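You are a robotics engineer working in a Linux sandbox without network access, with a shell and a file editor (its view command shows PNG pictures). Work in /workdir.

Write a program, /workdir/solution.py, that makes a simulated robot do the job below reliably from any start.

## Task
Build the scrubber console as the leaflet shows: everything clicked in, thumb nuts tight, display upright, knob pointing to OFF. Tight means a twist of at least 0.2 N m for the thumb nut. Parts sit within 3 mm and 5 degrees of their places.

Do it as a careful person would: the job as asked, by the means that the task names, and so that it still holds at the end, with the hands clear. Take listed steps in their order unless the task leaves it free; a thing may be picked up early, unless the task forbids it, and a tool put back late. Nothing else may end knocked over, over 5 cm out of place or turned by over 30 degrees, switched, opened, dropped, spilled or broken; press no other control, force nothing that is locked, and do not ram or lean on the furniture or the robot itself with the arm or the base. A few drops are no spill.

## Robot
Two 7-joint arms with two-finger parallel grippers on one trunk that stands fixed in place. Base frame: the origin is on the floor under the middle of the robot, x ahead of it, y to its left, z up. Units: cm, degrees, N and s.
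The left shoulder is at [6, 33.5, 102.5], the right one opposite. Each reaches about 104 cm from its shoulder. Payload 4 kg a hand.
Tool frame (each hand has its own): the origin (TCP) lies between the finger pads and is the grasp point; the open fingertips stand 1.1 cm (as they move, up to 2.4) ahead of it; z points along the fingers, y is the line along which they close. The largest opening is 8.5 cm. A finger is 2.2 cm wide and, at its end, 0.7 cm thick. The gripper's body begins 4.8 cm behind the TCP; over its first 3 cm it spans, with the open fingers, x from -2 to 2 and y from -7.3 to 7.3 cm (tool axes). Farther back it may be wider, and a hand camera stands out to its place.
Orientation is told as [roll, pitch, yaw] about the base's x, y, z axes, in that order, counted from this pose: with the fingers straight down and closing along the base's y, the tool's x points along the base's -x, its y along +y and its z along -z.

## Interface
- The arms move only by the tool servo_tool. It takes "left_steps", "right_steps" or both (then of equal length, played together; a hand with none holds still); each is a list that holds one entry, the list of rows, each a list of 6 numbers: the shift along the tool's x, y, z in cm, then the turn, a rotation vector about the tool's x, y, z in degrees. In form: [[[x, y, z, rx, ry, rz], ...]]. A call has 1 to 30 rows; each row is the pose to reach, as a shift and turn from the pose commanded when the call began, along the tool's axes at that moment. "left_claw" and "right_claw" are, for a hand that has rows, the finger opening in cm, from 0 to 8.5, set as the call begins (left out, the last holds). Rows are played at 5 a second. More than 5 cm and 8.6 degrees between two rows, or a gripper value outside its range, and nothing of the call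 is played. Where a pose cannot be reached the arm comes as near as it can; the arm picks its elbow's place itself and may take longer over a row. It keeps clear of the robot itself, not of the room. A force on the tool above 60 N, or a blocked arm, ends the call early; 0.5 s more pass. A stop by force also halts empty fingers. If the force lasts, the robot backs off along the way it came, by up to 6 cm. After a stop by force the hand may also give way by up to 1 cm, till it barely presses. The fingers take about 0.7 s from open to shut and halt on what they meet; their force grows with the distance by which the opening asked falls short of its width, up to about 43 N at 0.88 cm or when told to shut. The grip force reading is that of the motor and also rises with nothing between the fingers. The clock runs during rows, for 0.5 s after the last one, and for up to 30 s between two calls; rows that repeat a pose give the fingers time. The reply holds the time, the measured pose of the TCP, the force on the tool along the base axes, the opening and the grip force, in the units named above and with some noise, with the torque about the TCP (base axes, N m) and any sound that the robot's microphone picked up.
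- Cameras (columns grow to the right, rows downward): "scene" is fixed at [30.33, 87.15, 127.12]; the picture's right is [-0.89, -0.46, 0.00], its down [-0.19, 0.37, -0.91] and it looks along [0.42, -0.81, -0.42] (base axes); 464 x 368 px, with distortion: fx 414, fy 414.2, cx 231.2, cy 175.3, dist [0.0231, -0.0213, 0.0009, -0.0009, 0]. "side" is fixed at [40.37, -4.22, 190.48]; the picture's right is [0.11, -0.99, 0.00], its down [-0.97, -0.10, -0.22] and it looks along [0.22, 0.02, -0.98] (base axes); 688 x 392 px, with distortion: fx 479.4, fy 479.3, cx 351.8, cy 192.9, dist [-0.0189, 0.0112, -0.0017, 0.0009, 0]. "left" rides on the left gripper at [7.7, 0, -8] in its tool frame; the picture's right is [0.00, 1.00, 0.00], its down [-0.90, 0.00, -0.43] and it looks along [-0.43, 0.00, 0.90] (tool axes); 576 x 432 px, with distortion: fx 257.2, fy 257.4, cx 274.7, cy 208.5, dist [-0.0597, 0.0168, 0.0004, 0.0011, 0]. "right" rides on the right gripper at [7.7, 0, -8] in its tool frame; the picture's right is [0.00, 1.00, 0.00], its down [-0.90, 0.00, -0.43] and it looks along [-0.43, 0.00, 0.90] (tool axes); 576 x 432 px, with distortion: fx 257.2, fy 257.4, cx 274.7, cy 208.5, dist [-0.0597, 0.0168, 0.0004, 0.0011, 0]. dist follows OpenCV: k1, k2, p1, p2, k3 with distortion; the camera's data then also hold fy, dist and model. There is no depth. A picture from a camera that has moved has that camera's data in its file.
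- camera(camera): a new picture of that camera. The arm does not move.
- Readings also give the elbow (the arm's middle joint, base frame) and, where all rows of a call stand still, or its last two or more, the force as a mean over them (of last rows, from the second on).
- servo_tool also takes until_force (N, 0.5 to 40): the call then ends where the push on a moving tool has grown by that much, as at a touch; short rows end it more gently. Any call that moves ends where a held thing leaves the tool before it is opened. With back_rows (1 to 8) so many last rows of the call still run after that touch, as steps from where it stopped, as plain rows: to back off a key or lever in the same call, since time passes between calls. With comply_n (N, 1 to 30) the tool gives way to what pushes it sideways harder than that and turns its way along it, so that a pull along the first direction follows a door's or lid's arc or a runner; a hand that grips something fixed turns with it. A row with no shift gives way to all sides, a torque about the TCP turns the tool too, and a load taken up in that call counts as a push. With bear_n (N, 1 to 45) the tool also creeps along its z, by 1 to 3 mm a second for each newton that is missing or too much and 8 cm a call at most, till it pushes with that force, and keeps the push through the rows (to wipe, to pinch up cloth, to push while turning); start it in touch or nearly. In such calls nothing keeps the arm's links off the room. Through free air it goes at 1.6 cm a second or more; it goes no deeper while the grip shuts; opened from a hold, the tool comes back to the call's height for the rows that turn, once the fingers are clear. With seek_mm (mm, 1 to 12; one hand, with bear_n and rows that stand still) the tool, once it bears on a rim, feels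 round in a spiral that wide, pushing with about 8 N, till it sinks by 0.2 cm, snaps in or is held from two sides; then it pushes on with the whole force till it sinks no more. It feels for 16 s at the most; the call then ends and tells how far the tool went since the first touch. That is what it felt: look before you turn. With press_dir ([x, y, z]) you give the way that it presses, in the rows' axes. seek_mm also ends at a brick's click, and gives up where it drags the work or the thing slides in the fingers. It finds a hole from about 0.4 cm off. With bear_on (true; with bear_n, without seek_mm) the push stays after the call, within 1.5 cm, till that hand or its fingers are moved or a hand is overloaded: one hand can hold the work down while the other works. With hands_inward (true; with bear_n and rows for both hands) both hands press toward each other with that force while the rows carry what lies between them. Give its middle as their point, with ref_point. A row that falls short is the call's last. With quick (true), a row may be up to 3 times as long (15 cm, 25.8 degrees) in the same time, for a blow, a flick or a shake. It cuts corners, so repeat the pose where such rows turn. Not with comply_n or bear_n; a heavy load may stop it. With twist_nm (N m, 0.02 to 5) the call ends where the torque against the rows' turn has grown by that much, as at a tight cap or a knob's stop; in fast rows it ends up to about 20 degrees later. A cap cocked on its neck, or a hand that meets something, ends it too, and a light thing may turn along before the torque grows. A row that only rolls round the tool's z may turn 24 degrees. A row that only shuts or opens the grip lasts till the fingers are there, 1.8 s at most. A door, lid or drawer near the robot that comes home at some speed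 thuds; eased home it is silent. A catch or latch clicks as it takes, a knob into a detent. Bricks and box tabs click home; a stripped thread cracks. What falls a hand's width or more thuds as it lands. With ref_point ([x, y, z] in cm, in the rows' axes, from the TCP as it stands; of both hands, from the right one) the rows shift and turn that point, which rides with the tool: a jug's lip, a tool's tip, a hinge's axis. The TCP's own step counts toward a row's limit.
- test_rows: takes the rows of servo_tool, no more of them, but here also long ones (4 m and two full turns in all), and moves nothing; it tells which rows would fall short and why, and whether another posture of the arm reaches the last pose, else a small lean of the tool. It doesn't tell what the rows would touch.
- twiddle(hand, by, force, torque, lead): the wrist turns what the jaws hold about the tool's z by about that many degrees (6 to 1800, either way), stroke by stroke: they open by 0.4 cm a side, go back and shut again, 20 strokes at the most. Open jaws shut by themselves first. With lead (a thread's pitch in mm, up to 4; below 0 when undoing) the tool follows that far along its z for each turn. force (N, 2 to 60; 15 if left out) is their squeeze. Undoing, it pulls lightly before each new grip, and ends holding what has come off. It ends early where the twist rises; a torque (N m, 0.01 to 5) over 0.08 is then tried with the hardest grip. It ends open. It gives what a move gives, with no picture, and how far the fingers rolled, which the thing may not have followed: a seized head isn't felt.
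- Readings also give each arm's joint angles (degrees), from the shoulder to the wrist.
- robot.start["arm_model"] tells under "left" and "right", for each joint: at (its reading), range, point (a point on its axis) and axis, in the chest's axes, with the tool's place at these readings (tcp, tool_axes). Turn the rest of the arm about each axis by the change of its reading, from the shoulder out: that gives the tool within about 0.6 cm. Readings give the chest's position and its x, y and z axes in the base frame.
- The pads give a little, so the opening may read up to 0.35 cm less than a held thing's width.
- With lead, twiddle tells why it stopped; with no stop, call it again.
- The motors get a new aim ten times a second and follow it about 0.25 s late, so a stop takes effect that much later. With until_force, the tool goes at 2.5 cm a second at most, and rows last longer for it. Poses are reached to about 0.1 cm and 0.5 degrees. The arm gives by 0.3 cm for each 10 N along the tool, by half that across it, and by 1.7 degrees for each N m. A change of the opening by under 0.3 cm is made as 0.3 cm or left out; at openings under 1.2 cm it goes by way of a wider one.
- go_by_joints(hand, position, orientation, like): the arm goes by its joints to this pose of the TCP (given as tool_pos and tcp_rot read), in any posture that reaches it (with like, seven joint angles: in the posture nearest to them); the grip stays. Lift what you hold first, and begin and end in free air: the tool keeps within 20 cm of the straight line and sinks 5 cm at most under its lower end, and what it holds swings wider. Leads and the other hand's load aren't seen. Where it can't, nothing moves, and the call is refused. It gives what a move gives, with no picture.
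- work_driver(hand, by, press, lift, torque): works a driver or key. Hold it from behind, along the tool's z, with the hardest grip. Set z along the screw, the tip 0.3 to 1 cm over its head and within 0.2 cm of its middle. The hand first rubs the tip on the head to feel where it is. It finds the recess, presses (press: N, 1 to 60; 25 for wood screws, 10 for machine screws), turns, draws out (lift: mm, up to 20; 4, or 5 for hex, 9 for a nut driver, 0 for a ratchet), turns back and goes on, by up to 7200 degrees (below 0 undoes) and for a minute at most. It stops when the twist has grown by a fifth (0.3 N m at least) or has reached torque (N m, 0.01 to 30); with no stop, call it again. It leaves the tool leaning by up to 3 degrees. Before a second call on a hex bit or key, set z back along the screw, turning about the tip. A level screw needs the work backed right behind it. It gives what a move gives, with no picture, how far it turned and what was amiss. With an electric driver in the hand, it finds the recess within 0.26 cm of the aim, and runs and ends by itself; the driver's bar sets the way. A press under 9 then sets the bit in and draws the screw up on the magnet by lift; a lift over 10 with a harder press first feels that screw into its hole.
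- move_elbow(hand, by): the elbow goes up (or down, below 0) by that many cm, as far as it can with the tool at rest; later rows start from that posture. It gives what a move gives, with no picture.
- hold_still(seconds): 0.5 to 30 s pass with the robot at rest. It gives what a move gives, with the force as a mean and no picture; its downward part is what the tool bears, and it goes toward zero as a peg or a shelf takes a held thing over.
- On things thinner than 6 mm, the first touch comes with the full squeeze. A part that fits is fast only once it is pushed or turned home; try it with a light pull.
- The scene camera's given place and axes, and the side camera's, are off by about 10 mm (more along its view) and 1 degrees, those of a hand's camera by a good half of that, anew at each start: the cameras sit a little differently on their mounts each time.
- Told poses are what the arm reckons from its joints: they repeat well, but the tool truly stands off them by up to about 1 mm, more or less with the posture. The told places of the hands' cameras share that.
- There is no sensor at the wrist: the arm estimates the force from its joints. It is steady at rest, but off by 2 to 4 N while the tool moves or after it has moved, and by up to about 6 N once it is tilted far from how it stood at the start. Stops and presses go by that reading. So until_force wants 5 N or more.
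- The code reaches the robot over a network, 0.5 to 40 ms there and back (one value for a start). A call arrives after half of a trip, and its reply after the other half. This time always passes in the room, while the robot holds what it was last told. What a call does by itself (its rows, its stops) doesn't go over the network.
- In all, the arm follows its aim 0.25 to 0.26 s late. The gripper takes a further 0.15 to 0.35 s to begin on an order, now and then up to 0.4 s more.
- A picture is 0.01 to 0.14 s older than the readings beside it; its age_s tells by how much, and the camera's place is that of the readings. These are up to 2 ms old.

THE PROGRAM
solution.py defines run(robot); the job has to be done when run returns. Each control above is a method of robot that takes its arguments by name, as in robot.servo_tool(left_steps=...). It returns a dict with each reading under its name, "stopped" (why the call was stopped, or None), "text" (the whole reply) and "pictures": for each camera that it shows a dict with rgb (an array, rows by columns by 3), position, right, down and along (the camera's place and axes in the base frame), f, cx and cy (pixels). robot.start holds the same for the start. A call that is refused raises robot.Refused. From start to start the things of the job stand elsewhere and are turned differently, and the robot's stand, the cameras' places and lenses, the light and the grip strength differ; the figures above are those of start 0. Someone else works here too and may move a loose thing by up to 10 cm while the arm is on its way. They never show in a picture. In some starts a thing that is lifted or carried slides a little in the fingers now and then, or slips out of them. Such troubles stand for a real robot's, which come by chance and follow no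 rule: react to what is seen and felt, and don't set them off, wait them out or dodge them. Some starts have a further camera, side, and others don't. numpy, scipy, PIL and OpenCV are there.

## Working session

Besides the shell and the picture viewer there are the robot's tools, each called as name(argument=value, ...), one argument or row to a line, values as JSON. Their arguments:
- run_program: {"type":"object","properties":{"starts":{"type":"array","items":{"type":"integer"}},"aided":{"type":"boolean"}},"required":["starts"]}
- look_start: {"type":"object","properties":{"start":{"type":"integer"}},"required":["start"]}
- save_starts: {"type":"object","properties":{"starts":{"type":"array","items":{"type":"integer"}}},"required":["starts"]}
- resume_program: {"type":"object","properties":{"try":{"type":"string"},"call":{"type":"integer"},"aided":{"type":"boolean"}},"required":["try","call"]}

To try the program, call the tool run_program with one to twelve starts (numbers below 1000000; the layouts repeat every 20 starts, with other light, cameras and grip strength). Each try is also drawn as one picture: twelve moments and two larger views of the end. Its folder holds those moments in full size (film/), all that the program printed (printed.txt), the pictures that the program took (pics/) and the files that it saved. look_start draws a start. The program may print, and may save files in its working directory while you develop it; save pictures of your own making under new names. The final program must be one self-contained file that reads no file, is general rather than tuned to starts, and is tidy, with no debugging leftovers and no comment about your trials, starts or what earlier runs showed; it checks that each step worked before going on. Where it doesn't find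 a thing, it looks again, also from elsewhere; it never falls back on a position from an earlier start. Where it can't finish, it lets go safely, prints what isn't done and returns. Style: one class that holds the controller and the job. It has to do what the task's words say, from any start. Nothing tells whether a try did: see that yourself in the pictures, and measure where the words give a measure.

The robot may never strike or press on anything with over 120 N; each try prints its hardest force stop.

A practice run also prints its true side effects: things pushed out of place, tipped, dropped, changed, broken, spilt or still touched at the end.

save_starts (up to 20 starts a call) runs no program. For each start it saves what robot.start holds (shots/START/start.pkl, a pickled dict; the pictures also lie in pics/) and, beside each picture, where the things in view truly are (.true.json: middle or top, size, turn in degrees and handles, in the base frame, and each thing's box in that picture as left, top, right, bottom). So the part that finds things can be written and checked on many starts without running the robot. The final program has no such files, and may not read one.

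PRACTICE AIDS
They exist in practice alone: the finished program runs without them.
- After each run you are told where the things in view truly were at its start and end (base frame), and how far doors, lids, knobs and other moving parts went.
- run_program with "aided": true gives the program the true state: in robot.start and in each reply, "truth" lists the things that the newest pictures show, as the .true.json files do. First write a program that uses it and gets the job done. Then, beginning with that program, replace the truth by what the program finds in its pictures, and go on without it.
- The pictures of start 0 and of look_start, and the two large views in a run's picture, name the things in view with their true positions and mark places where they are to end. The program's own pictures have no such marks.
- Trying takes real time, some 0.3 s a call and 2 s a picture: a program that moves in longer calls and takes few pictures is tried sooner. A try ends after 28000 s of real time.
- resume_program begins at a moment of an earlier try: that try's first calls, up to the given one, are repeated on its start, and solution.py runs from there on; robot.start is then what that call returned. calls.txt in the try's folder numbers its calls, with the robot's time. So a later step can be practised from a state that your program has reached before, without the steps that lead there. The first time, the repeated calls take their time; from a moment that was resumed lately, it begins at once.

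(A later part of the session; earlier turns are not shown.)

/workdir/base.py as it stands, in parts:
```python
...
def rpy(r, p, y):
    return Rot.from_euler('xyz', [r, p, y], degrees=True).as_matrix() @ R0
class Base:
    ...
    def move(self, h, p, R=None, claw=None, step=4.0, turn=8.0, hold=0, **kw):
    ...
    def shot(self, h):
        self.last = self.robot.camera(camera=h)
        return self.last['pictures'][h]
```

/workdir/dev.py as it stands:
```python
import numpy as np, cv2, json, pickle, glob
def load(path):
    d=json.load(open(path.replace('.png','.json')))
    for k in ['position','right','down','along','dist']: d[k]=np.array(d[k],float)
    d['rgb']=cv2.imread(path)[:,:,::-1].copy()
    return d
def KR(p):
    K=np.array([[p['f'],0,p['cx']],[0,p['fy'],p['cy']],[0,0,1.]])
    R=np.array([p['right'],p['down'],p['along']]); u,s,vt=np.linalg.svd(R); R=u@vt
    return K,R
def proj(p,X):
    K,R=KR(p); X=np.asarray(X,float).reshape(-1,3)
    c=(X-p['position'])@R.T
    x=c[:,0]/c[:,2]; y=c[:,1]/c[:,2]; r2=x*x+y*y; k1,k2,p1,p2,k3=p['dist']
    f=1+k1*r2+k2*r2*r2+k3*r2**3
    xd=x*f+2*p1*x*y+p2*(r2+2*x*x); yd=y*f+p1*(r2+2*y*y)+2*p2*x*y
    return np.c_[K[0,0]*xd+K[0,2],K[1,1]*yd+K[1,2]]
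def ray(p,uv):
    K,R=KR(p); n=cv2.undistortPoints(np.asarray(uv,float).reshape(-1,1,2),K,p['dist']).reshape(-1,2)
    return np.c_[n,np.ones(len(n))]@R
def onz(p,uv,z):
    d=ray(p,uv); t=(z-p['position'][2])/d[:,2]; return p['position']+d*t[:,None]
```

run_program(
  starts=[0],
  aided=true,
)

```text
start 0: the program ran to its end; ended at 30 s after 30 calls; force stops 0; side effects: none; picture: runs/003_start0/film.png
truly, at the start (base frame, cm): relay board middle [84.4, -31.6, 75.2], turned -108.0 degrees; console fascia middle [77.4, 34.1, 75.0], turned -108.0 degrees; plug-in relay middle [58.2, 11.8, 75.3], turned -110.0 degrees; plug-in relay middle [62.4, 19.4, 75.3], turned -74.0 degrees; cartridge fuse middle [61.6, 34.6, 75.2], turned -82.0 degrees; cartridge fuse middle [56.6, 32.0, 75.2], turned -100.0 degrees; cartridge fuse middle [56.9, 23.7, 75.2], turned -105.0 degrees; thumb nut middle [67.5, -18.5, 74.7], turned -119.0 degrees; thumb nut middle [54.8, -24.8, 74.7], turned -101.0 degrees; push button middle [60.7, -29.9, 75.2], turned -128.0 degrees; push button middle [61.4, -23.1, 75.2], turned -99.0 degrees; push button middle [71.8, -38.3, 75.2], turned -51.0 degrees; signal lens middle [62.5, -16.1, 75.3], turned -98.0 degrees; signal lens middle [53.9, -7.2, 75.3], turned -64.0 degrees; stop button middle [70.8, -29.5, 76.0], turned -82.0 degrees; hour display middle [57.0, 1.8, 75.0], turned -76.0 degrees
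truly, at the end (base frame, cm): relay board middle [84.4, -31.6, 75.2], turned -108.0 degrees; console fascia middle [77.4, 34.1, 75.0], turned -108.0 degrees; plug-in relay middle [58.2, 11.8, 75.3], turned -110.0 degrees; plug-in relay middle [62.4, 19.4, 75.3], turned -74.0 degrees; cartridge fuse middle [61.6, 34.6, 75.2], turned -82.0 degrees; cartridge fuse middle [56.6, 32.0, 75.2], turned -100.0 degrees; cartridge fuse middle [56.9, 23.7, 75.2], turned -105.0 degrees; thumb nut middle [67.5, -18.5, 74.7], turned -119.0 degrees; thumb nut middle [54.8, -24.8, 74.7], turned -101.0 degrees; push button middle [60.7, -29.9, 75.2], turned -128.0 degrees; push button middle [61.4, -23.1, 75.2], turned -99.0 degrees; push button middle [71.8, -38.3, 75.2], turned -51.0 degrees; signal lens middle [62.5, -16.1, 75.3], turned -98.0 degrees; signal lens middle [53.9, -7.2, 75.3], turned -64.0 degrees; stop button middle [70.8, -29.5, 76.0], turned -82.0 degrees; hour display middle [57.0, 1.8, 75.0], turned -76.0 degrees
clock: 1.7
left_tool_pos: [61.96, 11.98, 105.02]
left_tcp_rot: [-0.2, -24.8, 0.1]
left_ft_force: [-0.7, 0.6, -0.2]
left_moment: [-0.13, 0.1, 0.04]
left_width: 8.51
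left_finger_force: 0.0
left_joint angles: [9.7, 26.7, -25.7, 79.2, 28.3, 57.2, 137.6]
left_elbow: [24.51, 30.42, 140.21]
right_tool_pos: [46.97, -27.34, 108.04]
right_tcp_rot: [0.0, -0.1, 0.0]
right_ft_force: [0.6, -1.0, -0.3]
right_moment: [0.2, 0.06, 0.04]
right_width: 8.51
right_finger_force: 0.1
right_joint angles: [-37.5, 31.1, -76.4, 82.3, 30.1, 89.6, 143.1]
right_elbow: [22.2, -46.7, 138.8]
left joints allow a turn about the tool's z of: [50.0, -360.0]
chest position: [-0.02, -0.01, 102.47]
chest axes: [[1.0, 0.0, 0.0], [0.0, 1.0, 0.0], [0.0, 0.0, 1.0]] dict_keys([])
taken
short left [86, -2, 96] [85.75 10.11 95.89]
short left [86, -2, 88] [85.63  8.18 94.58]
short left [76, 0, 92] [75.83 17.96 89.72]
short right [83, -31, 84] [ 77.65 -30.45  87.5 ]
```

```bash
cd /workdir; ls -R runs/003_start0; cat runs/003_start0/calls.txt | cut -c1-250
```

```text
runs/003_start0:
calls.txt
film
film.png
pics
printed.txt
solution.py

runs/003_start0/film:
00_0s.png
01_0s.png
02_6s.png
03_6s.png
04_13s.png
05_13s.png
06_18s.png
07_18s.png
08_25s.png
09_25s.png
10_30s.png
11_30s.png

runs/003_start0/pics:
000_left.json
000_left.png
000_right.json
000_right.png
000_scene.json
000_scene.png
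000_side.json
000_side.png
002_left.json
002_left.png
004_left.json
004_left.png
007_left.json
007_left.png
009_left.json
009_left.png
011_left.json
011_left.png
013_left.json
013_left.png
015_left.json
015_left.png
019_left.json
019_left.png
021_left.json
021_left.png
024_left.json
024_left.png
026_left.json
026_left.png
030_right.json
030_right.png
032_right.json
032_right.png
034_right.json
034_right.png
1 1.7 s servo_tool
2 1.7 s camera
3 3.7 s servo_tool
4 3.7 s camera
5 5.7 s servo_tool
6 5.7 s camera
7 6.5 s servo_tool
8 6.5 s camera
9 7.5 s servo_tool
10 7.5 s camera
11 8.6 s servo_tool
12 8.6 s camera
13 10.5 s servo_tool
14 10.5 s camera
15 12.7 s servo_tool
16 13.8 s servo_tool
17 13.8 s camera
18 16.0 s servo_tool
19 16.0 s camera
20 18.5 s servo_tool
21 18.5 s camera
22 20.2 s servo_tool
23 20.2 s camera
24 22.2 s servo_tool
25 25.3 s servo_tool
26 25.3 s camera
27 28.1 s servo_tool
28 28.1 s camera
29 29.7 s servo_tool
30 29.7 s camera
```

View /workdir/runs/003_start0/film.png

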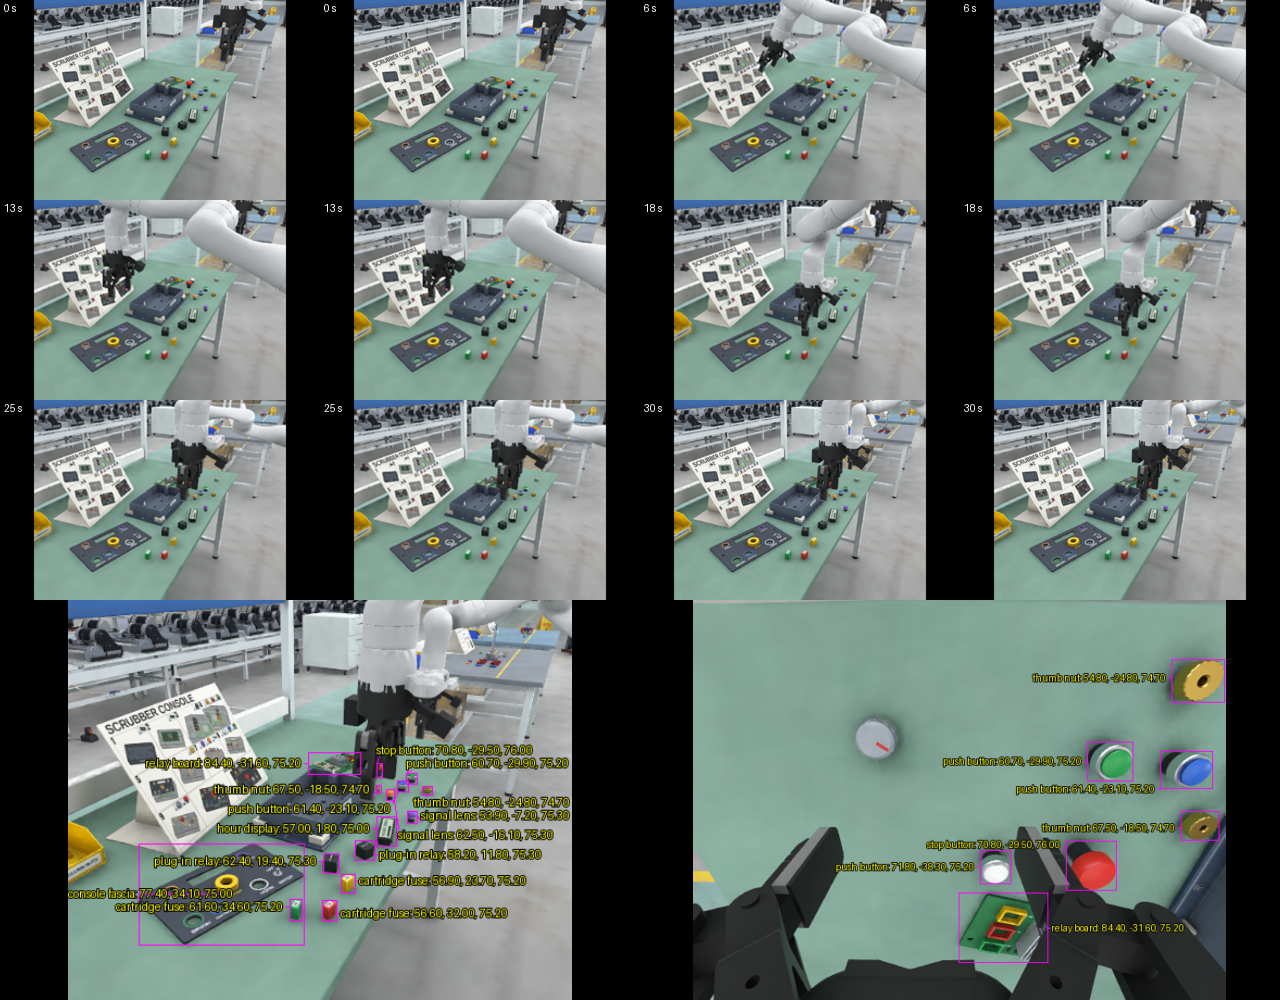

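```bash
cd /workdir; cat > mont.py <<'EOF'
import sys,cv2,numpy as np
# usage: mont.py out cols scale rot files...
out,cols,sc,rot=sys.argv[1],int(sys.argv[2]),float(sys.argv[3]),int(sys.argv[4])
ims=[]
for f in sys.argv[5:]:
    im=cv2.imread(f)
    if rot: im=im[::-1,::-1].copy()
    im=cv2.resize(im,None,fx=sc,fy=sc,interpolation=cv2.INTER_CUBIC if sc>1 else cv2.INTER_AREA)
    cv2.putText(im,'/'.join(f.split('/')[-3::2]) if 'runs' in f else f.split('/')[-1],(4,14),0,0.45,(0,255,255),1)
    ims.append(im)
H=max(i.shape[0] for i in ims);W=max(i.shape[1] for i in ims)
ims=[cv2.copyMakeBorder(i,0,H-i.shape[0],0,W-i.shape[1],0) for i in ims]
while len(ims)%cols: ims.append(np.zeros_like(ims[0]))
cv2.imwrite(out,np.vstack([np.hstack(ims[i:i+cols]) for i in range(0,len(ims),cols)]))
EOF
P=runs/003_start0/pics; python3 mont.py v/a.png 2 1.7 1 $P/004_left.png $P/007_left.png $P/011_left.png $P/013_left.png
```

```text
(no output)
```

View /workdir/v/a.png

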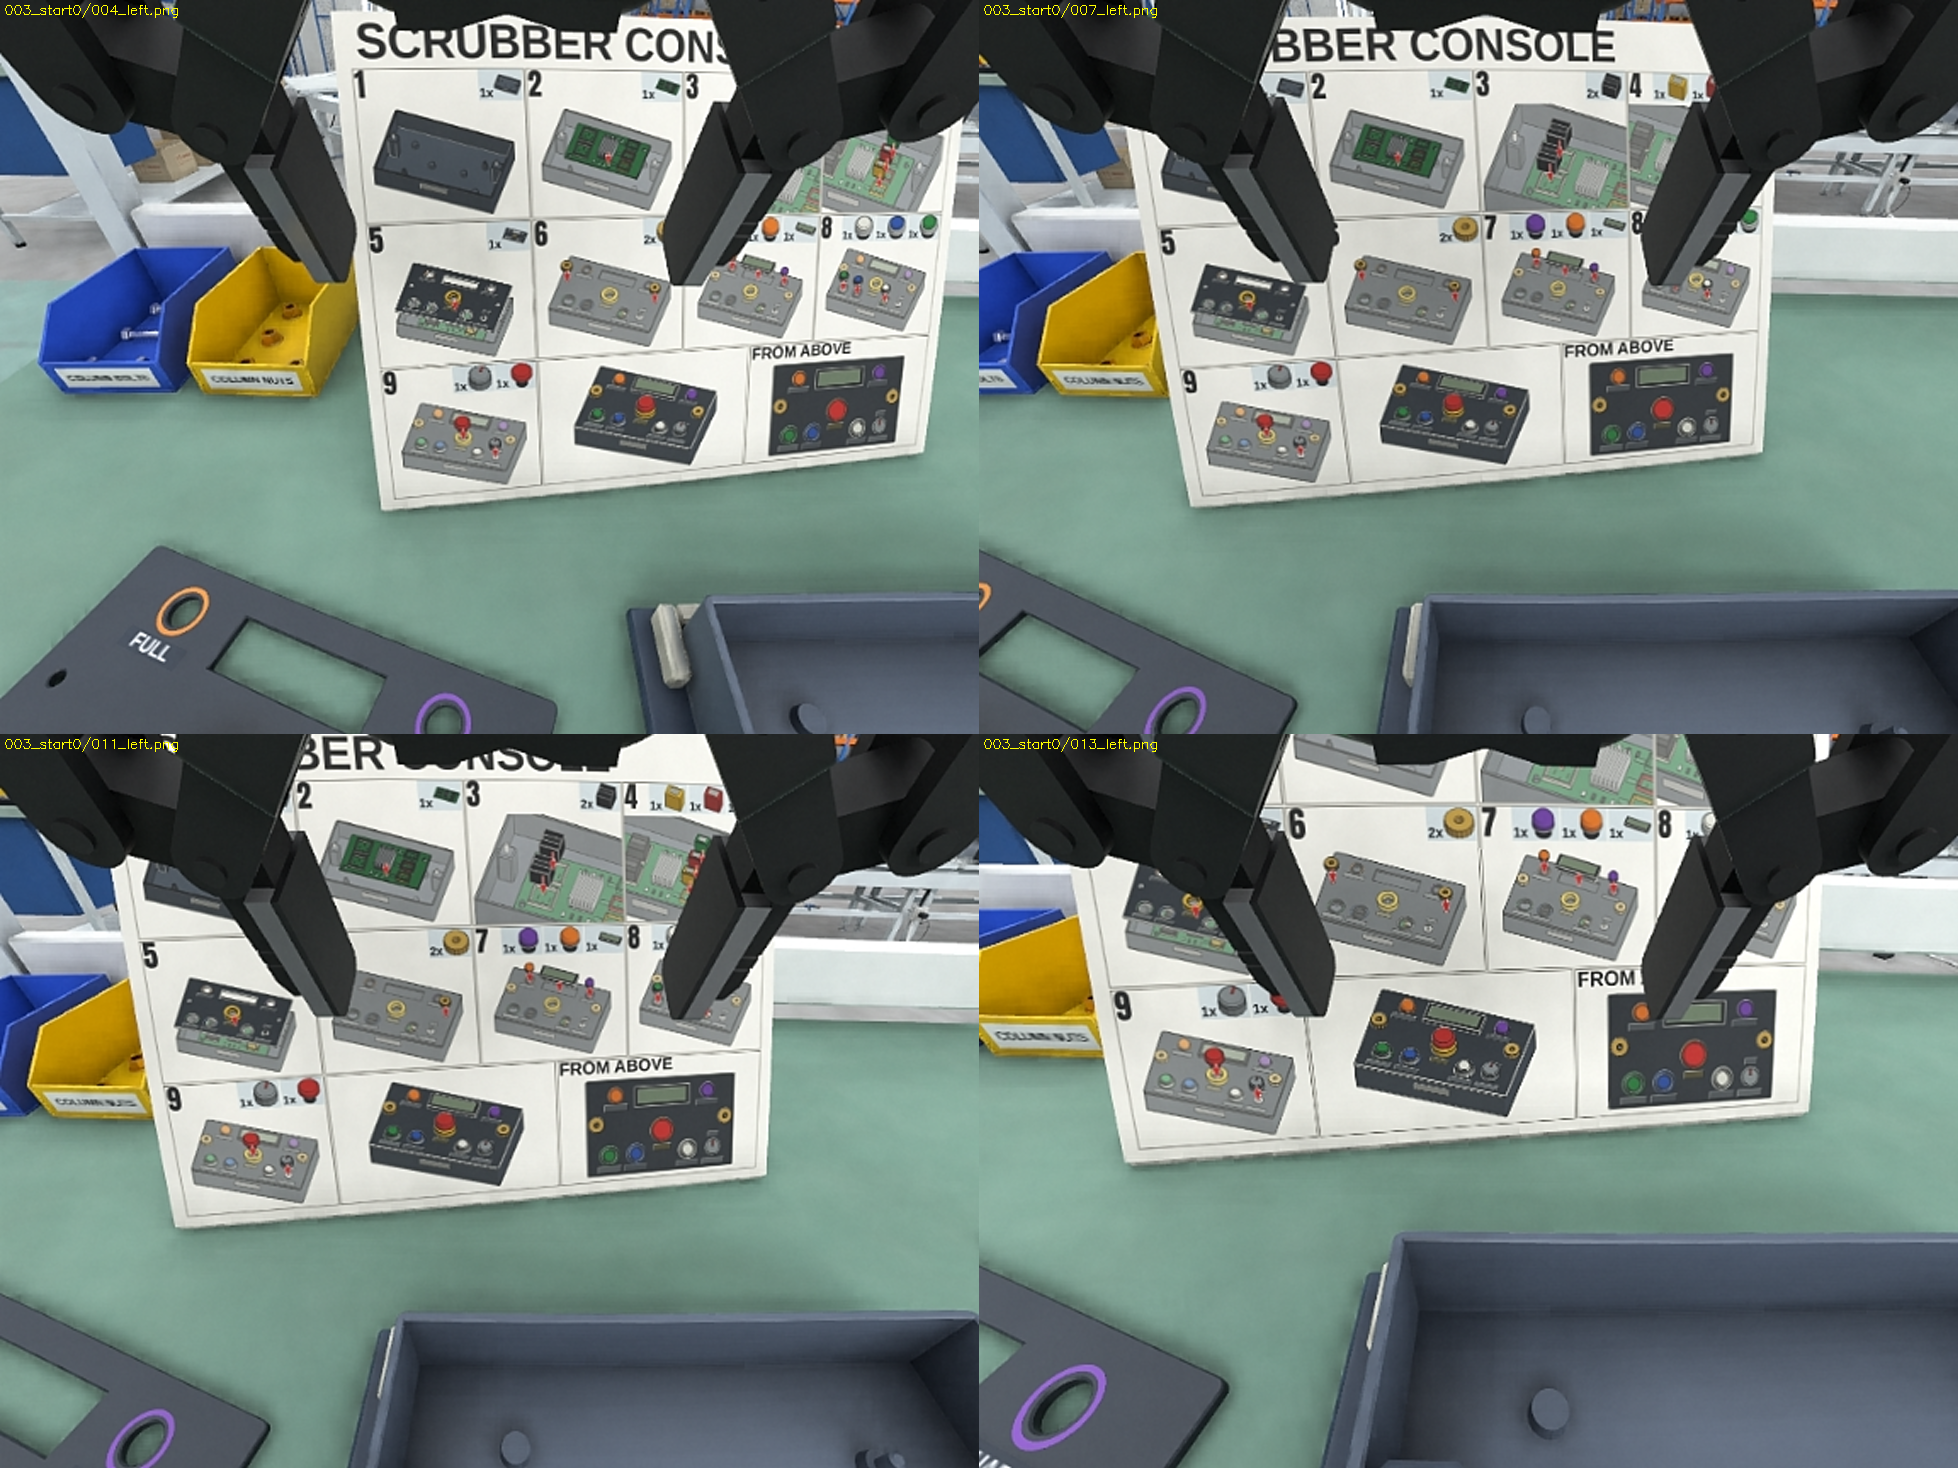

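```bash
cd /workdir; P=runs/003_start0/pics; python3 mont.py v/a.png 3 1.15 1 $P/019_left.png $P/021_left.png $P/024_left.png $P/026_left.png $P/030_right.png $P/032_right.png
```

```text
(no output)
```

View /workdir/v/a.png

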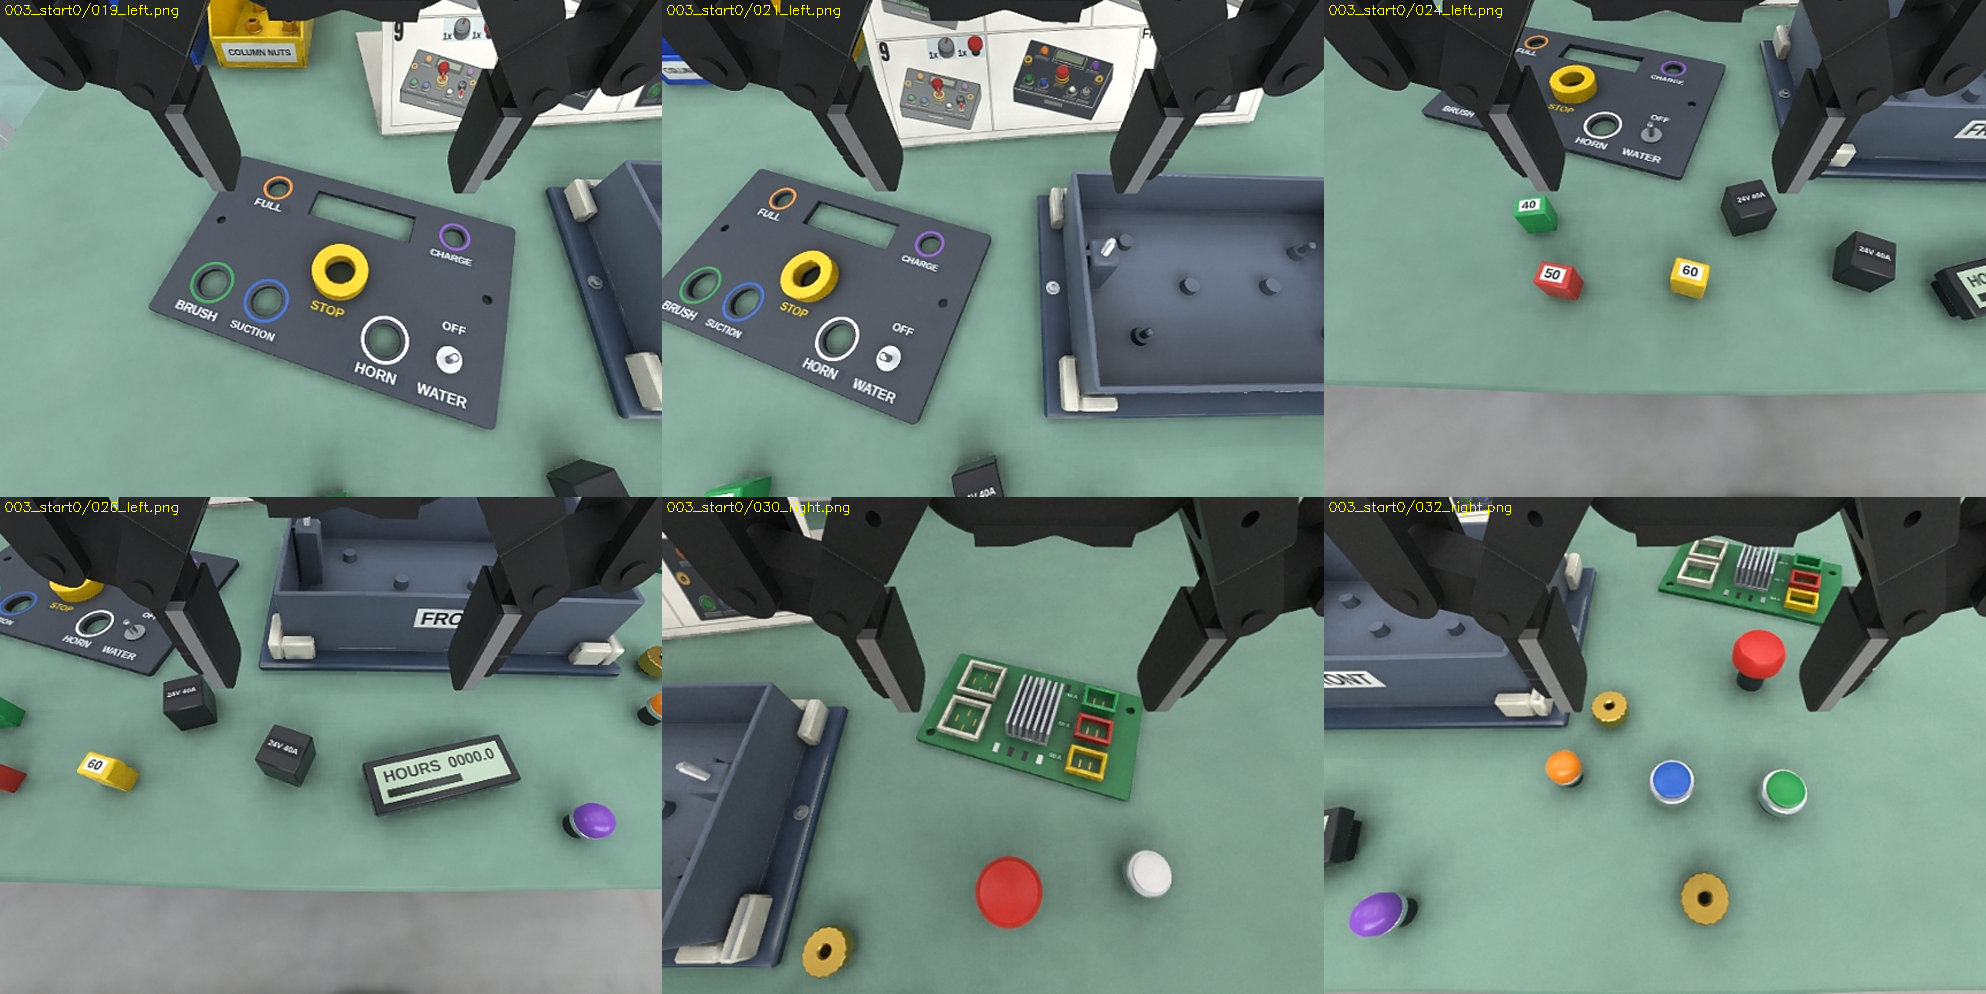

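```bash
cd /workdir; cat > ortho_all.py <<'EOF'
from dev import *
from scipy.optimize import least_squares
from scipy.spatial.transform import Rotation as Rot
def refine(p,things):
    def cam(x):
        q=dict(p); K,R=KR(p); R=R@Rot.from_rotvec(x[:3]).as_matrix()
        q['right'],q['down'],q['along']=R; q['position']=p['position']+x[3:]; return q
    T=[t for t in things if t['size'][0]<4]
    def res(x):
        uv=proj(cam(x),[t['centre'] for t in T])
        b=np.array([t['box'] for t in T],float)
        return np.r_[(uv-(b[:,:2]+b[:,2:])/2).ravel(),x[:3]/0.015*0.5,x[3:]/1*0.5]
    return cam(least_squares(res,np.zeros(6),loss='soft_l1').x)
out=[]
for s in range(20):
    p=load(f'shots/{s}/pics/000_side.png'); th=json.load(open(f'shots/{s}/pics/000_side.true.json'))['things']
    q=refine(p,th)
    S=4
    xs=np.arange(102,46,-1/S); ys=np.arange(58,-58,-1/S)
    X,Y=np.meshgrid(xs,ys,indexing='ij')
    uv=proj(q,np.c_[X.ravel(),Y.ravel(),np.full(X.size,75.)]).reshape(*X.shape,2).astype(np.float32)
    im=cv2.remap(p['rgb'],uv[...,0],uv[...,1],cv2.INTER_CUBIC)[:,:,::-1].copy()
    for sy in (33.5,-33.5): cv2.circle(im,(int((58-sy)*S),int((102-6)*S)),int(72.7*S),(0,0,255),1)
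    cv2.putText(im,f'{s} z0={th[0]["foot_top_z"][0]}',(4,14),0,0.5,(0,255,255),1)
    out.append(im)
cv2.imwrite('v/a.png',np.vstack([np.hstack(out[i:i+4]) for i in range(0,20,4)]))
EOF
python3 ortho_all.py
```

```text
Traceback (most recent call last):
  File "/workdir/ortho_all.py", line 17, in <module>
    q=refine(p,th)
  File "/workdir/ortho_all.py", line 13, in refine
    return cam(least_squares(res,np.zeros(6),loss='soft_l1').x)
               ~~~~~~~~~~~~~^^^^^^^^^^^^^^^^^^^^^^^^^^^^^^^^
  File "/workdir/ortho_all.py", line 11, in res
    b=np.array([t['box'] for t in T],float)
                ~^^^^^^^
KeyError: 'box'
```

View /workdir/v/a.png

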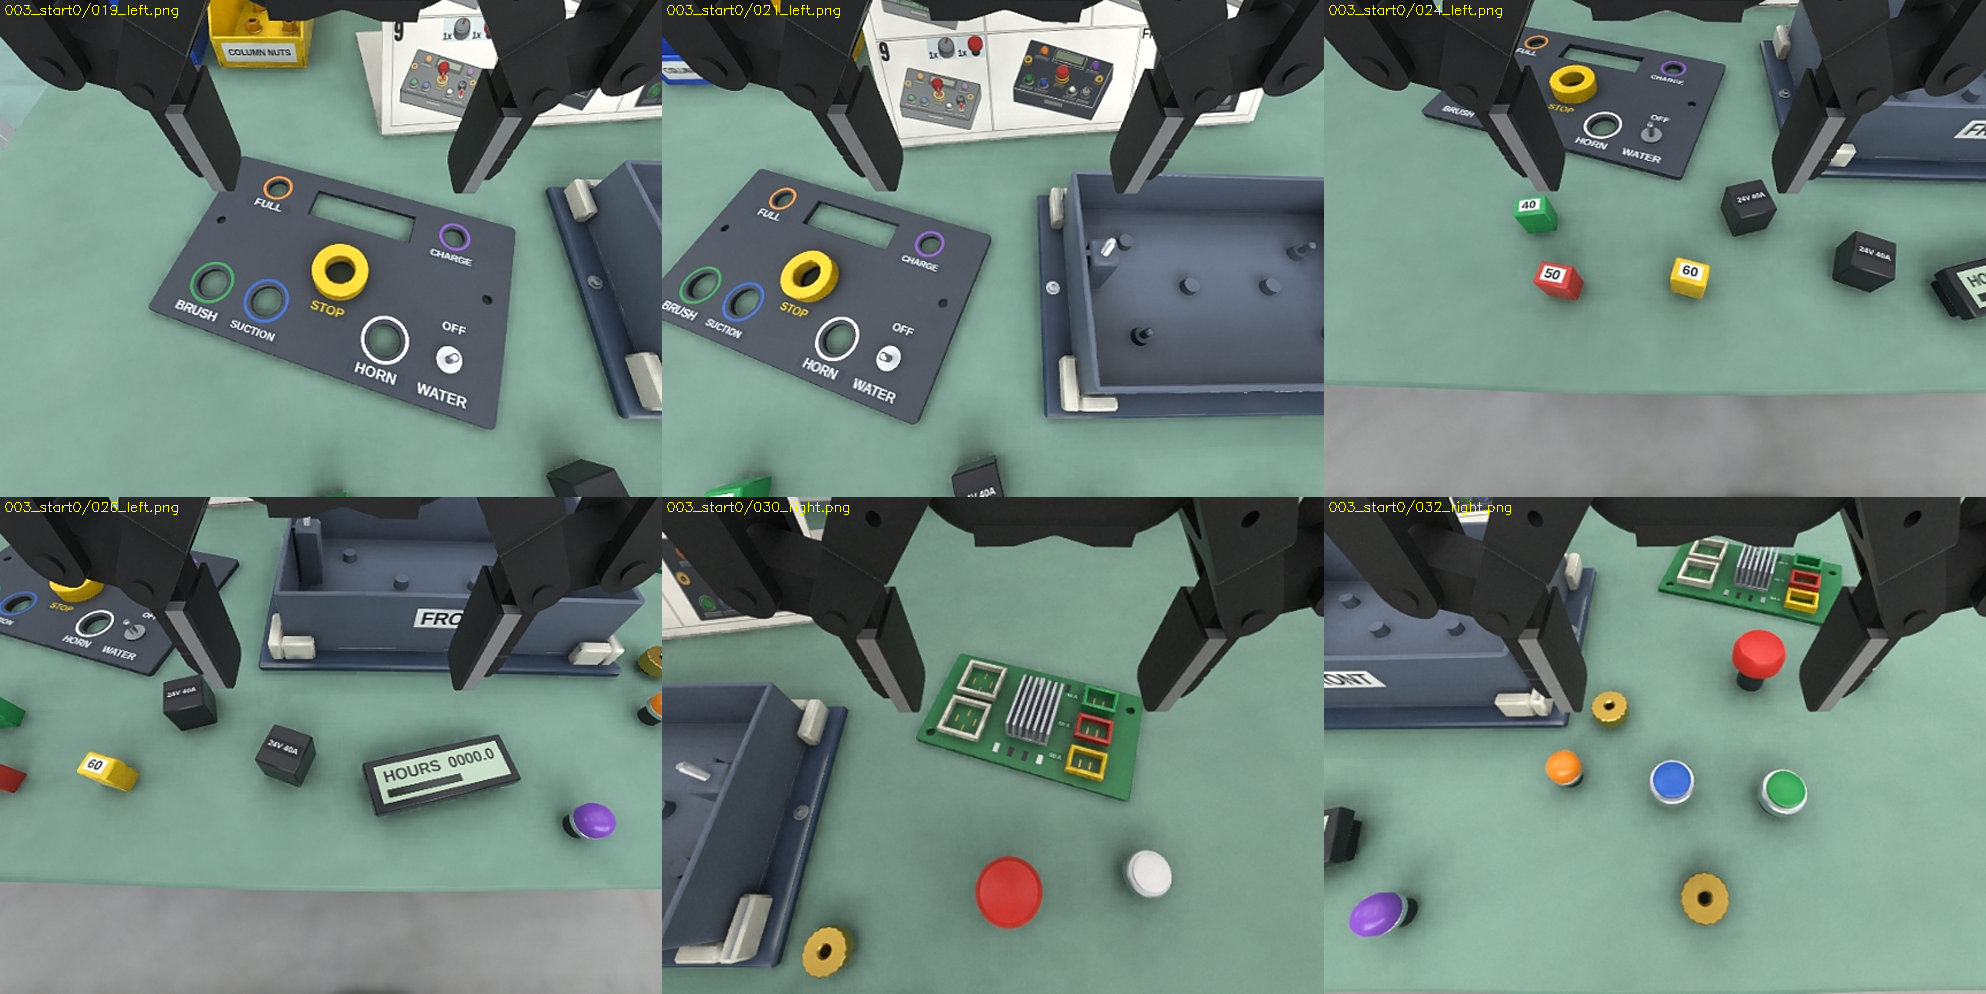

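```bash
cd /workdir; sed -i "s/if t\['size'\]\[0\]<4\]/if 'box' in t and t['size'][0]<4]/" ortho_all.py; python3 ortho_all.py; python3 - <<'EOF'
import json,glob,collections,numpy as np
D=collections.defaultdict(list)
for s in range(20):
    names={}
    for f in glob.glob(f'/workdir/shots/{s}/pics/*.true.json'):
        for t in json.load(open(f))['things']:
            names[(t['name'],tuple(t['centre']))]=t
    for t in names.values(): D[t['name']].append(t['centre']+[t['yaw']]+t['size'])
for k,v in D.items():
    v=np.array(v); print(k,len(v),v.min(0),v.max(0))
EOF
```

```text
relay board 20 [  79.2  -34.6   75.2 -125.    17.6   10.     2.5] [ 91.3 -27.2  75.2 -65.   17.6  10.    2.5]
console fascia 20 [  72.9   31.1   75.  -112.    26.    16.     2. ] [ 87.2  36.4  75.  -71.   26.   16.    2. ]
plug-in relay 40 [  54.     8.2   75.3 -120.     2.8    2.8    2.6] [ 70.6  26.7  75.3 -44.    2.8   2.8   2.6]
cartridge fuse 60 [  53.2   16.    75.2 -132.     2.2    1.5    2.5] [ 71.   44.5  75.2 -49.    2.2   1.5   2.5]
thumb nut 40 [  54.8  -34.4   74.7 -123.     2.7    2.7    1.5] [ 77.5 -18.5  74.7 -56.    2.7   2.7   1.5]
push button 60 [  53.4  -44.7   75.2 -129.     2.9    2.9    2.5] [ 73.9 -14.6  75.2 -51.    2.9   2.9   2.5]
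signal lens 40 [  52.7  -22.3   75.3 -121.     2.1    2.1    2.7] [ 71.2  -1.1  75.3 -60.    2.1   2.1   2.7]
stop button 20 [  65.4  -43.7   76.  -119.     3.8    3.8    4.1] [ 81.4 -29.5  76.  -54.    3.8   3.8   4.1]
hour display 20 [  55.7   -3.2   75.  -112.     9.6    3.4    2. ] [ 61.1   3.4  75.  -53.    9.6   3.4   2. ]
```

View /workdir/v/a.png

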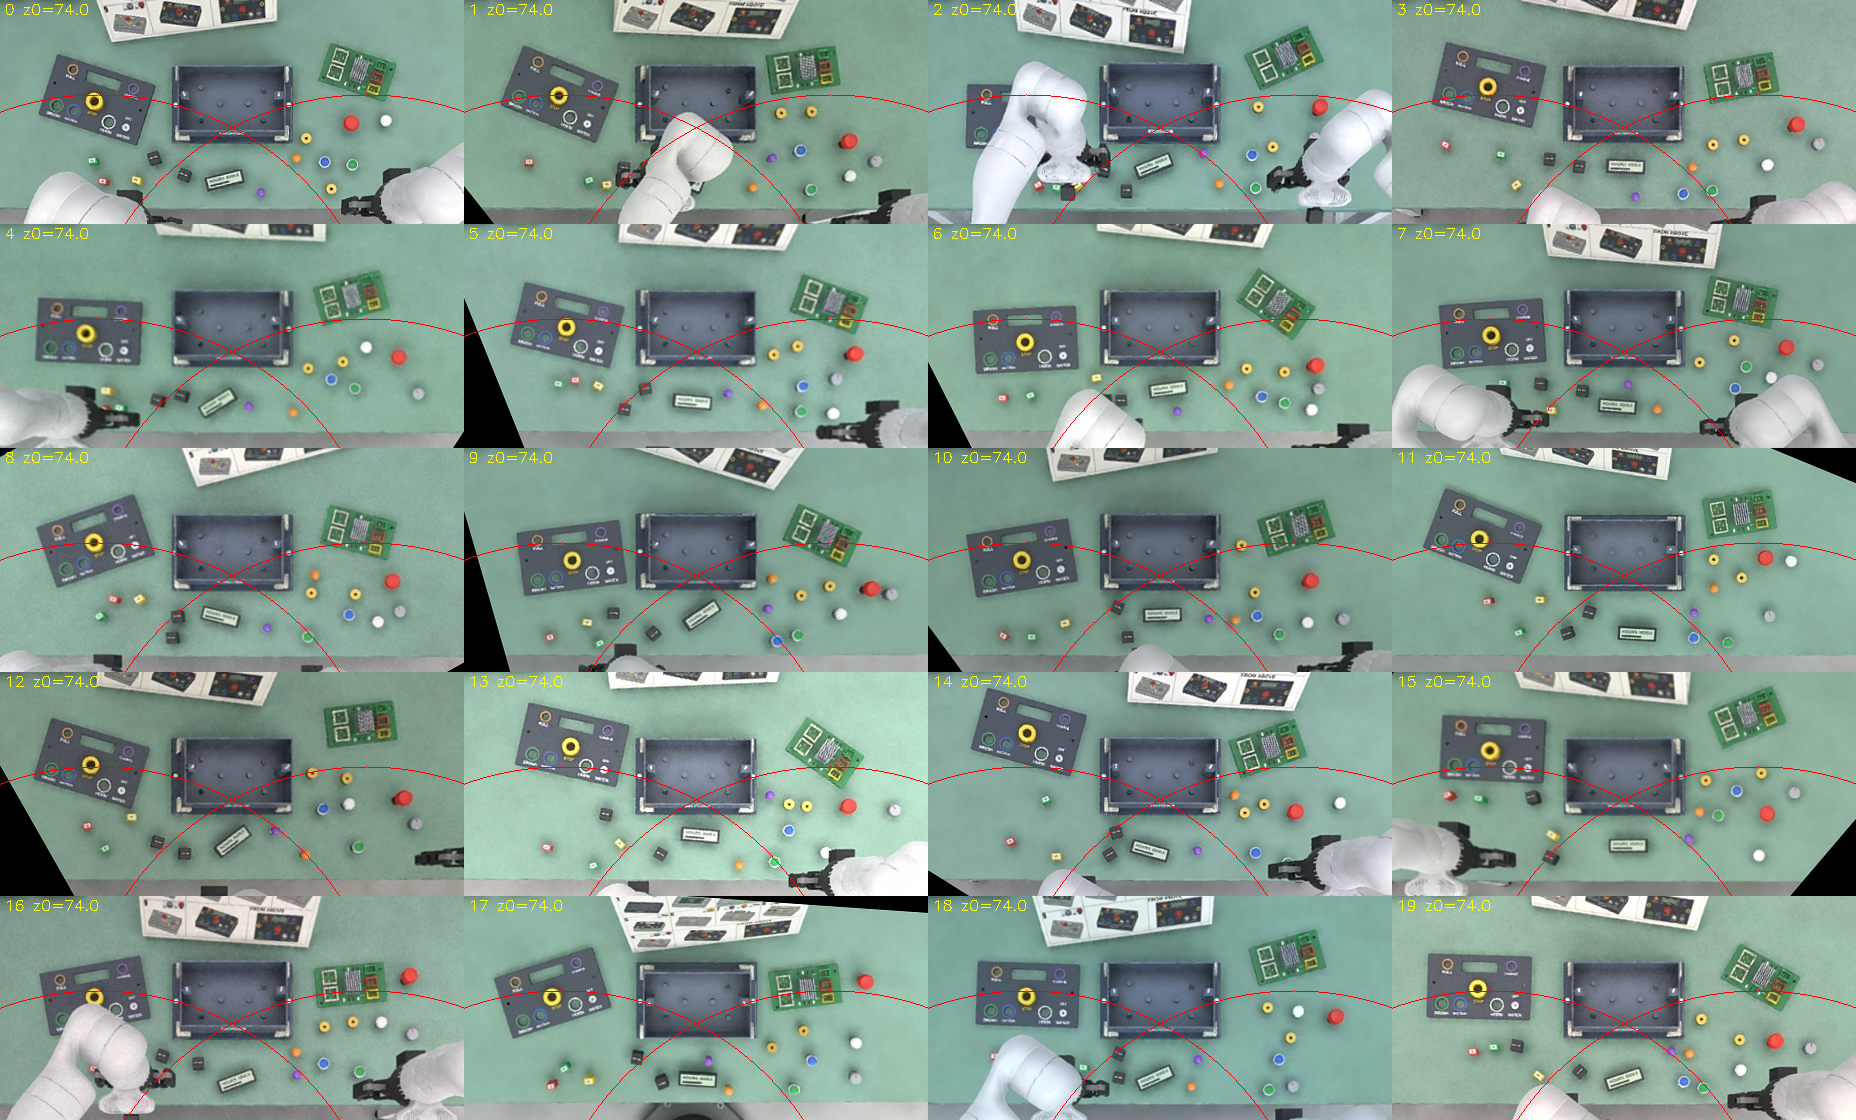

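```bash
cd /workdir; cat >> base.py <<'EOF'
def att(head, tilt, roll=0):
    return Rot.from_euler('ZYX', [head, -tilt, roll], degrees=True).as_matrix() @ np.diag([1., -1., -1.])
CAMP = np.array([7.7, 0, -8.]); CAMA = np.array([-0.432, 0, 0.902])
def view(b, h, target, dist, R):
    p = np.array(target, float) - R @ CAMA * dist - R @ CAMP
    b.move(h, p, R, hold=1)
    return b.shot(h)
def flip(b, h):
    p = b.cmd[h][0]
    b.move(h, p, rpy(0, 0, 90)); b.move(h, p, rpy(0, 0, 179.9))
EOF
cat > ex2.py <<'EOF'
def run(robot):
    b = Base(robot)
    b.move('left', [50, 33, 100]); b.move('right', [50, -33, 100])
    flip(b, 'left'); flip(b, 'right'); print(b.last['text'])
    L = 'left'
    for hd, t, r in [(0, 25, 0), (40, 25, 0), (-40, 25, 0), (0, 45, 0), (0, 5, 0), (0, 25, 20), (0, 25, -20)]:
        view(b, L, [75, 32, 74], 26, att(hd, t, r))
    for tg in ([77, 34], [80, 28], [72, 27], [78, 41]):
        view(b, L, tg + [74], 17, att(-18, 25))
    view(b, L, [71, 26, 74], 17, att(-18, 0))
    b.move(L, [68, 20, 92], att(0, 25))
    for hd, t, r in [(0, 30, 0), (-40, 30, 0), (-20, 50, 0), (-20, 25, 15)]:
        view(b, L, [76, 3, 76], 22, att(hd, t, r))
    view(b, L, [76, 8, 76], 18, att(-20, 25))
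    view(b, L, [78, -5, 76], 18, att(-20, 35))
    for tg in ([58, 33], [57, 24], [60, 16], [57, 3]):
        view(b, L, tg + [74], 17, att(0, 25))
        view(b, L, tg + [74], 19, att(0, -10))
    b.move(L, [50, 40, 100], att(0, 25))
    L = 'right'
    for hd, t, r in [(0, 25, 0), (40, 25, 0), (-40, 25, 0), (0, 45, 0), (0, 10, 0), (0, 25, 20), (0, 25, -20)]:
        view(b, L, [78, -30, 74], 26, att(hd, t, r))
    for tg in ([84, -31], [86, -27], [83, -37]):
        view(b, L, tg + [74], 17, att(-18, 25))
    view(b, L, [84, -31, 74], 17, att(-18, 45))
    b.move(L, [68, -20, 92], att(0, 25))
    view(b, L, [76, -8, 76], 18, att(20, 25))
    view(b, L, [76, 0, 76], 22, att(20, 30))
    for tg in ([65, -18], [58, -27], [70, -34], [58, -48], [54, -8]):
        view(b, L, tg + [74], 18, att(0, 25))
        view(b, L, tg + [74], 20, att(0, -15))
    print(b.last['text'])
EOF
cat base.py ex2.py > solution.py
```

```text
(no output)
```

run_program(
  starts=[0],
)

```text
start 0: the program ran to its end; ended at 85 s after 107 calls; force stops 0; side effects: none; picture: runs/004_start0/film.png
truly, at the start (base frame, cm): relay board middle [84.4, -31.6, 75.2], turned -108.0 degrees; console fascia middle [77.4, 34.1, 75.0], turned -108.0 degrees; plug-in relay middle [58.2, 11.8, 75.3], turned -110.0 degrees; plug-in relay middle [62.4, 19.4, 75.3], turned -74.0 degrees; cartridge fuse middle [61.6, 34.6, 75.2], turned -82.0 degrees; cartridge fuse middle [56.6, 32.0, 75.2], turned -100.0 degrees; cartridge fuse middle [56.9, 23.7, 75.2], turned -105.0 degrees; thumb nut middle [67.5, -18.5, 74.7], turned -119.0 degrees; thumb nut middle [54.8, -24.8, 74.7], turned -101.0 degrees; push button middle [60.7, -29.9, 75.2], turned -128.0 degrees; push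 button middle [61.4, -23.1, 75.2], turned -99.0 degrees; push button middle [71.8, -38.3, 75.2], turned -51.0 degrees; signal lens middle [62.5, -16.1, 75.3], turned -98.0 degrees; signal lens middle [53.9, -7.2, 75.3], turned -64.0 degrees; stop button middle [70.8, -29.5, 76.0], turned -82.0 degrees; hour display middle [57.0, 1.8, 75.0], turned -76.0 degrees
truly, at the end (base frame, cm): relay board middle [84.4, -31.6, 75.2], turned -108.0 degrees; console fascia middle [77.4, 34.1, 75.0], turned -108.0 degrees; plug-in relay middle [58.2, 11.8, 75.3], turned -110.0 degrees; plug-in relay middle [62.4, 19.4, 75.3], turned -74.0 degrees; cartridge fuse middle [61.6, 34.6, 75.2], turned -82.0 degrees; cartridge fuse middle [56.6, 32.0, 75.2], turned -100.0 degrees; cartridge fuse middle [56.9, 23.7, 75.2], turned -105.0 degrees; thumb nut middle [67.5, -18.5, 74.7], turned -119.0 degrees; thumb nut middle [54.8, -24.8, 74.7], turned -101.0 degrees; push button middle [60.7, -29.9, 75.2], turned -128.0 degrees; push button middle [61.4, -23.1, 75.2], turned -99.0 degrees; push button middle [71.8, -38.3, 75.2], turned -51.0 degrees; signal lens middle [62.5, -16.1, 75.3], turned -98.0 degrees; signal lens middle [53.9, -7.2, 75.3], turned -64.0 degrees; stop button middle [70.8, -29.5, 76.0], turned -82.0 degrees; hour display middle [57.0, 1.8, 75.0], turned -76.0 degrees
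_force: 0.0
left_joint angles: [6.4, 20.1, 9.5, 90.7, -3.8, 69.6, 3.9]
left_elbow: [20.51, 31.9, 141.97]
right_tool_pos: [49.87, -32.86, 99.94]
right_tcp_rot: [-0.1, 0.1, 58.2]
right_ft_force: [-0.6, -2.8, 0.3]
right_moment: [0.43, -0.06, -0.06]
right_width: 8.51
right_finger_force: 0.1
right_joint angles: [-35.8, 72.1, -118.6, 89.3, 70.3, 117.4, 175.4]
right_elbow: [37.51, -57.5, 115.92]
right hand out of reach, approached as far as the arm can: row 1 (row 1: joint 6, 7 at its end (1 is at the shoulder); short by 0.1 cm and 7.0 degrees)
right joints allow a turn about the tool's z of: [360.0, 0.0]
chest position: [-0.02, -0.01, 102.47]
chest axes: [[1.0, 0.0, 0.0], [0.0, 1.0, 0.0], [0.0, 0.0, 1.0]]
short right [ 74.67078172 -30.          89.49695563] [ 48.93 -34.27  99.11]
short right [ 75.44967084 -32.13998026  89.49695563] [ 48.94 -34.27  99.02]
short right [ 75.44967084 -27.86001974  89.49695563] [ 48.98 -34.15  98.9 ]
short right [ 69.57128717 -30.          87.42371513] [ 48.98 -34.14  98.9 ]
short right [ 78.79512934 -30.          89.83057476] [ 49.   -33.98  98.81]
short right [ 75.06460684 -35.28489525  88.65239493] [ 49.   -33.97  98.73]
short right [ 75.06460684 -24.71510475  88.65239493] [ 49.06 -33.81  98.63]
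short right [ 80.74536296 -29.94250432  80.49640921] [ 49.08 -33.74  98.54]
short right [ 82.74536296 -25.94250432  80.49640921] [ 49.11 -33.74  98.45]
short right [ 79.74536296 -35.94250432  80.49640921] [ 49.11 -33.58  98.44]
short right [ 78.82848644 -29.31967339  78.93419112] [ 49.21 -33.52  98.22]
short right [68, -20, 92] [ 49.17 -33.39  98.14]
short right [72.79395238 -9.1669059  83.49646992] [ 49.21 -33.26  98.13]
short right [71.90323132 -1.49110186 87.15920488] [ 49.25 -33.14  98.02]
short right [ 61.58819539 -18.          81.49646992] [ 49.25 -32.98  97.89]
short right [ 68.50651349 -18.          83.45460539] [ 49.24 -32.89  97.8 ]
short right [ 54.58819539 -27.          81.49646992] [ 49.16 -32.77  97.79]
short right [ 61.50651349 -27.          83.45460539] [ 49.14 -32.67  97.65]
short right [ 66.58819539 -34.          81.49646992] [ 49.09 -32.66  97.55]
short right [ 73.50651349 -34.          83.45460539] [ 49.14 -32.55  97.44]
short right [ 54.58819539 -48.          81.49646992] [ 49.04 -32.59  97.34]
short right [ 61.50651349 -48.          83.45460539] [ 49.   -32.5   97.26]
short right [50.58819539 -8.         81.49646992] [ 48.89 -32.27  97.08]
short right [57.50651349 -8.         83.45460539] [ 48.94 -32.14  96.99]
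taken
```

```bash
ls /workdir/runs/*4_start0/pics | grep png | tr '\n' ' '
```

```text
000_left.png 000_right.png 000_scene.png 000_side.png 010_left.png 012_left.png 015_left.png 017_left.png 019_left.png 022_left.png 024_left.png 026_left.png 028_left.png 031_left.png 033_left.png 035_left.png 039_left.png 041_left.png 043_left.png 046_left.png 048_left.png 050_left.png 053_left.png 055_left.png 057_left.png 060_left.png 062_left.png 064_left.png 067_left.png 069_left.png 073_right.png 075_right.png 077_right.png 079_right.png 081_right.png 083_right.png 085_right.png 088_right.png 090_right.png 092_right.png 094_right.png 097_right.png 099_right.png 102_right.png 104_right.png 106_right.png 108_right.png 110_right.png 112_right.png 114_right.png 117_right.png 119_right.png 121_right.png 
```

```bash
cd /workdir; python3 - <<'EOF'
s=open('base.py').read()
s=s.replace("b.move(h, p, rpy(0, 0, 90)); b.move(h, p, rpy(0, 0, 179.9))","k = 1 if h == 'left' else -1\n    b.move(h, p, rpy(0, 0, 90 * k)); b.move(h, p, rpy(0, 0, 179.9 * k))")
open('base.py','w').write(s)
s=open('ex2.py').read()
a=s.index("    L = 'left'"); b=s.index("    L = 'right'")
open('ex3.py','w').write(s[:a]+s[b:])
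EOF
cat base.py ex3.py > solution.py; P=runs/004_start0/pics; python3 mont.py v/a.png 3 1.1 0 $P/0{10,26,28,35,39,46,48,53,57}_left.png; grep short runs/004_start0/printed.txt | grep left
```

```text
(no output)
```

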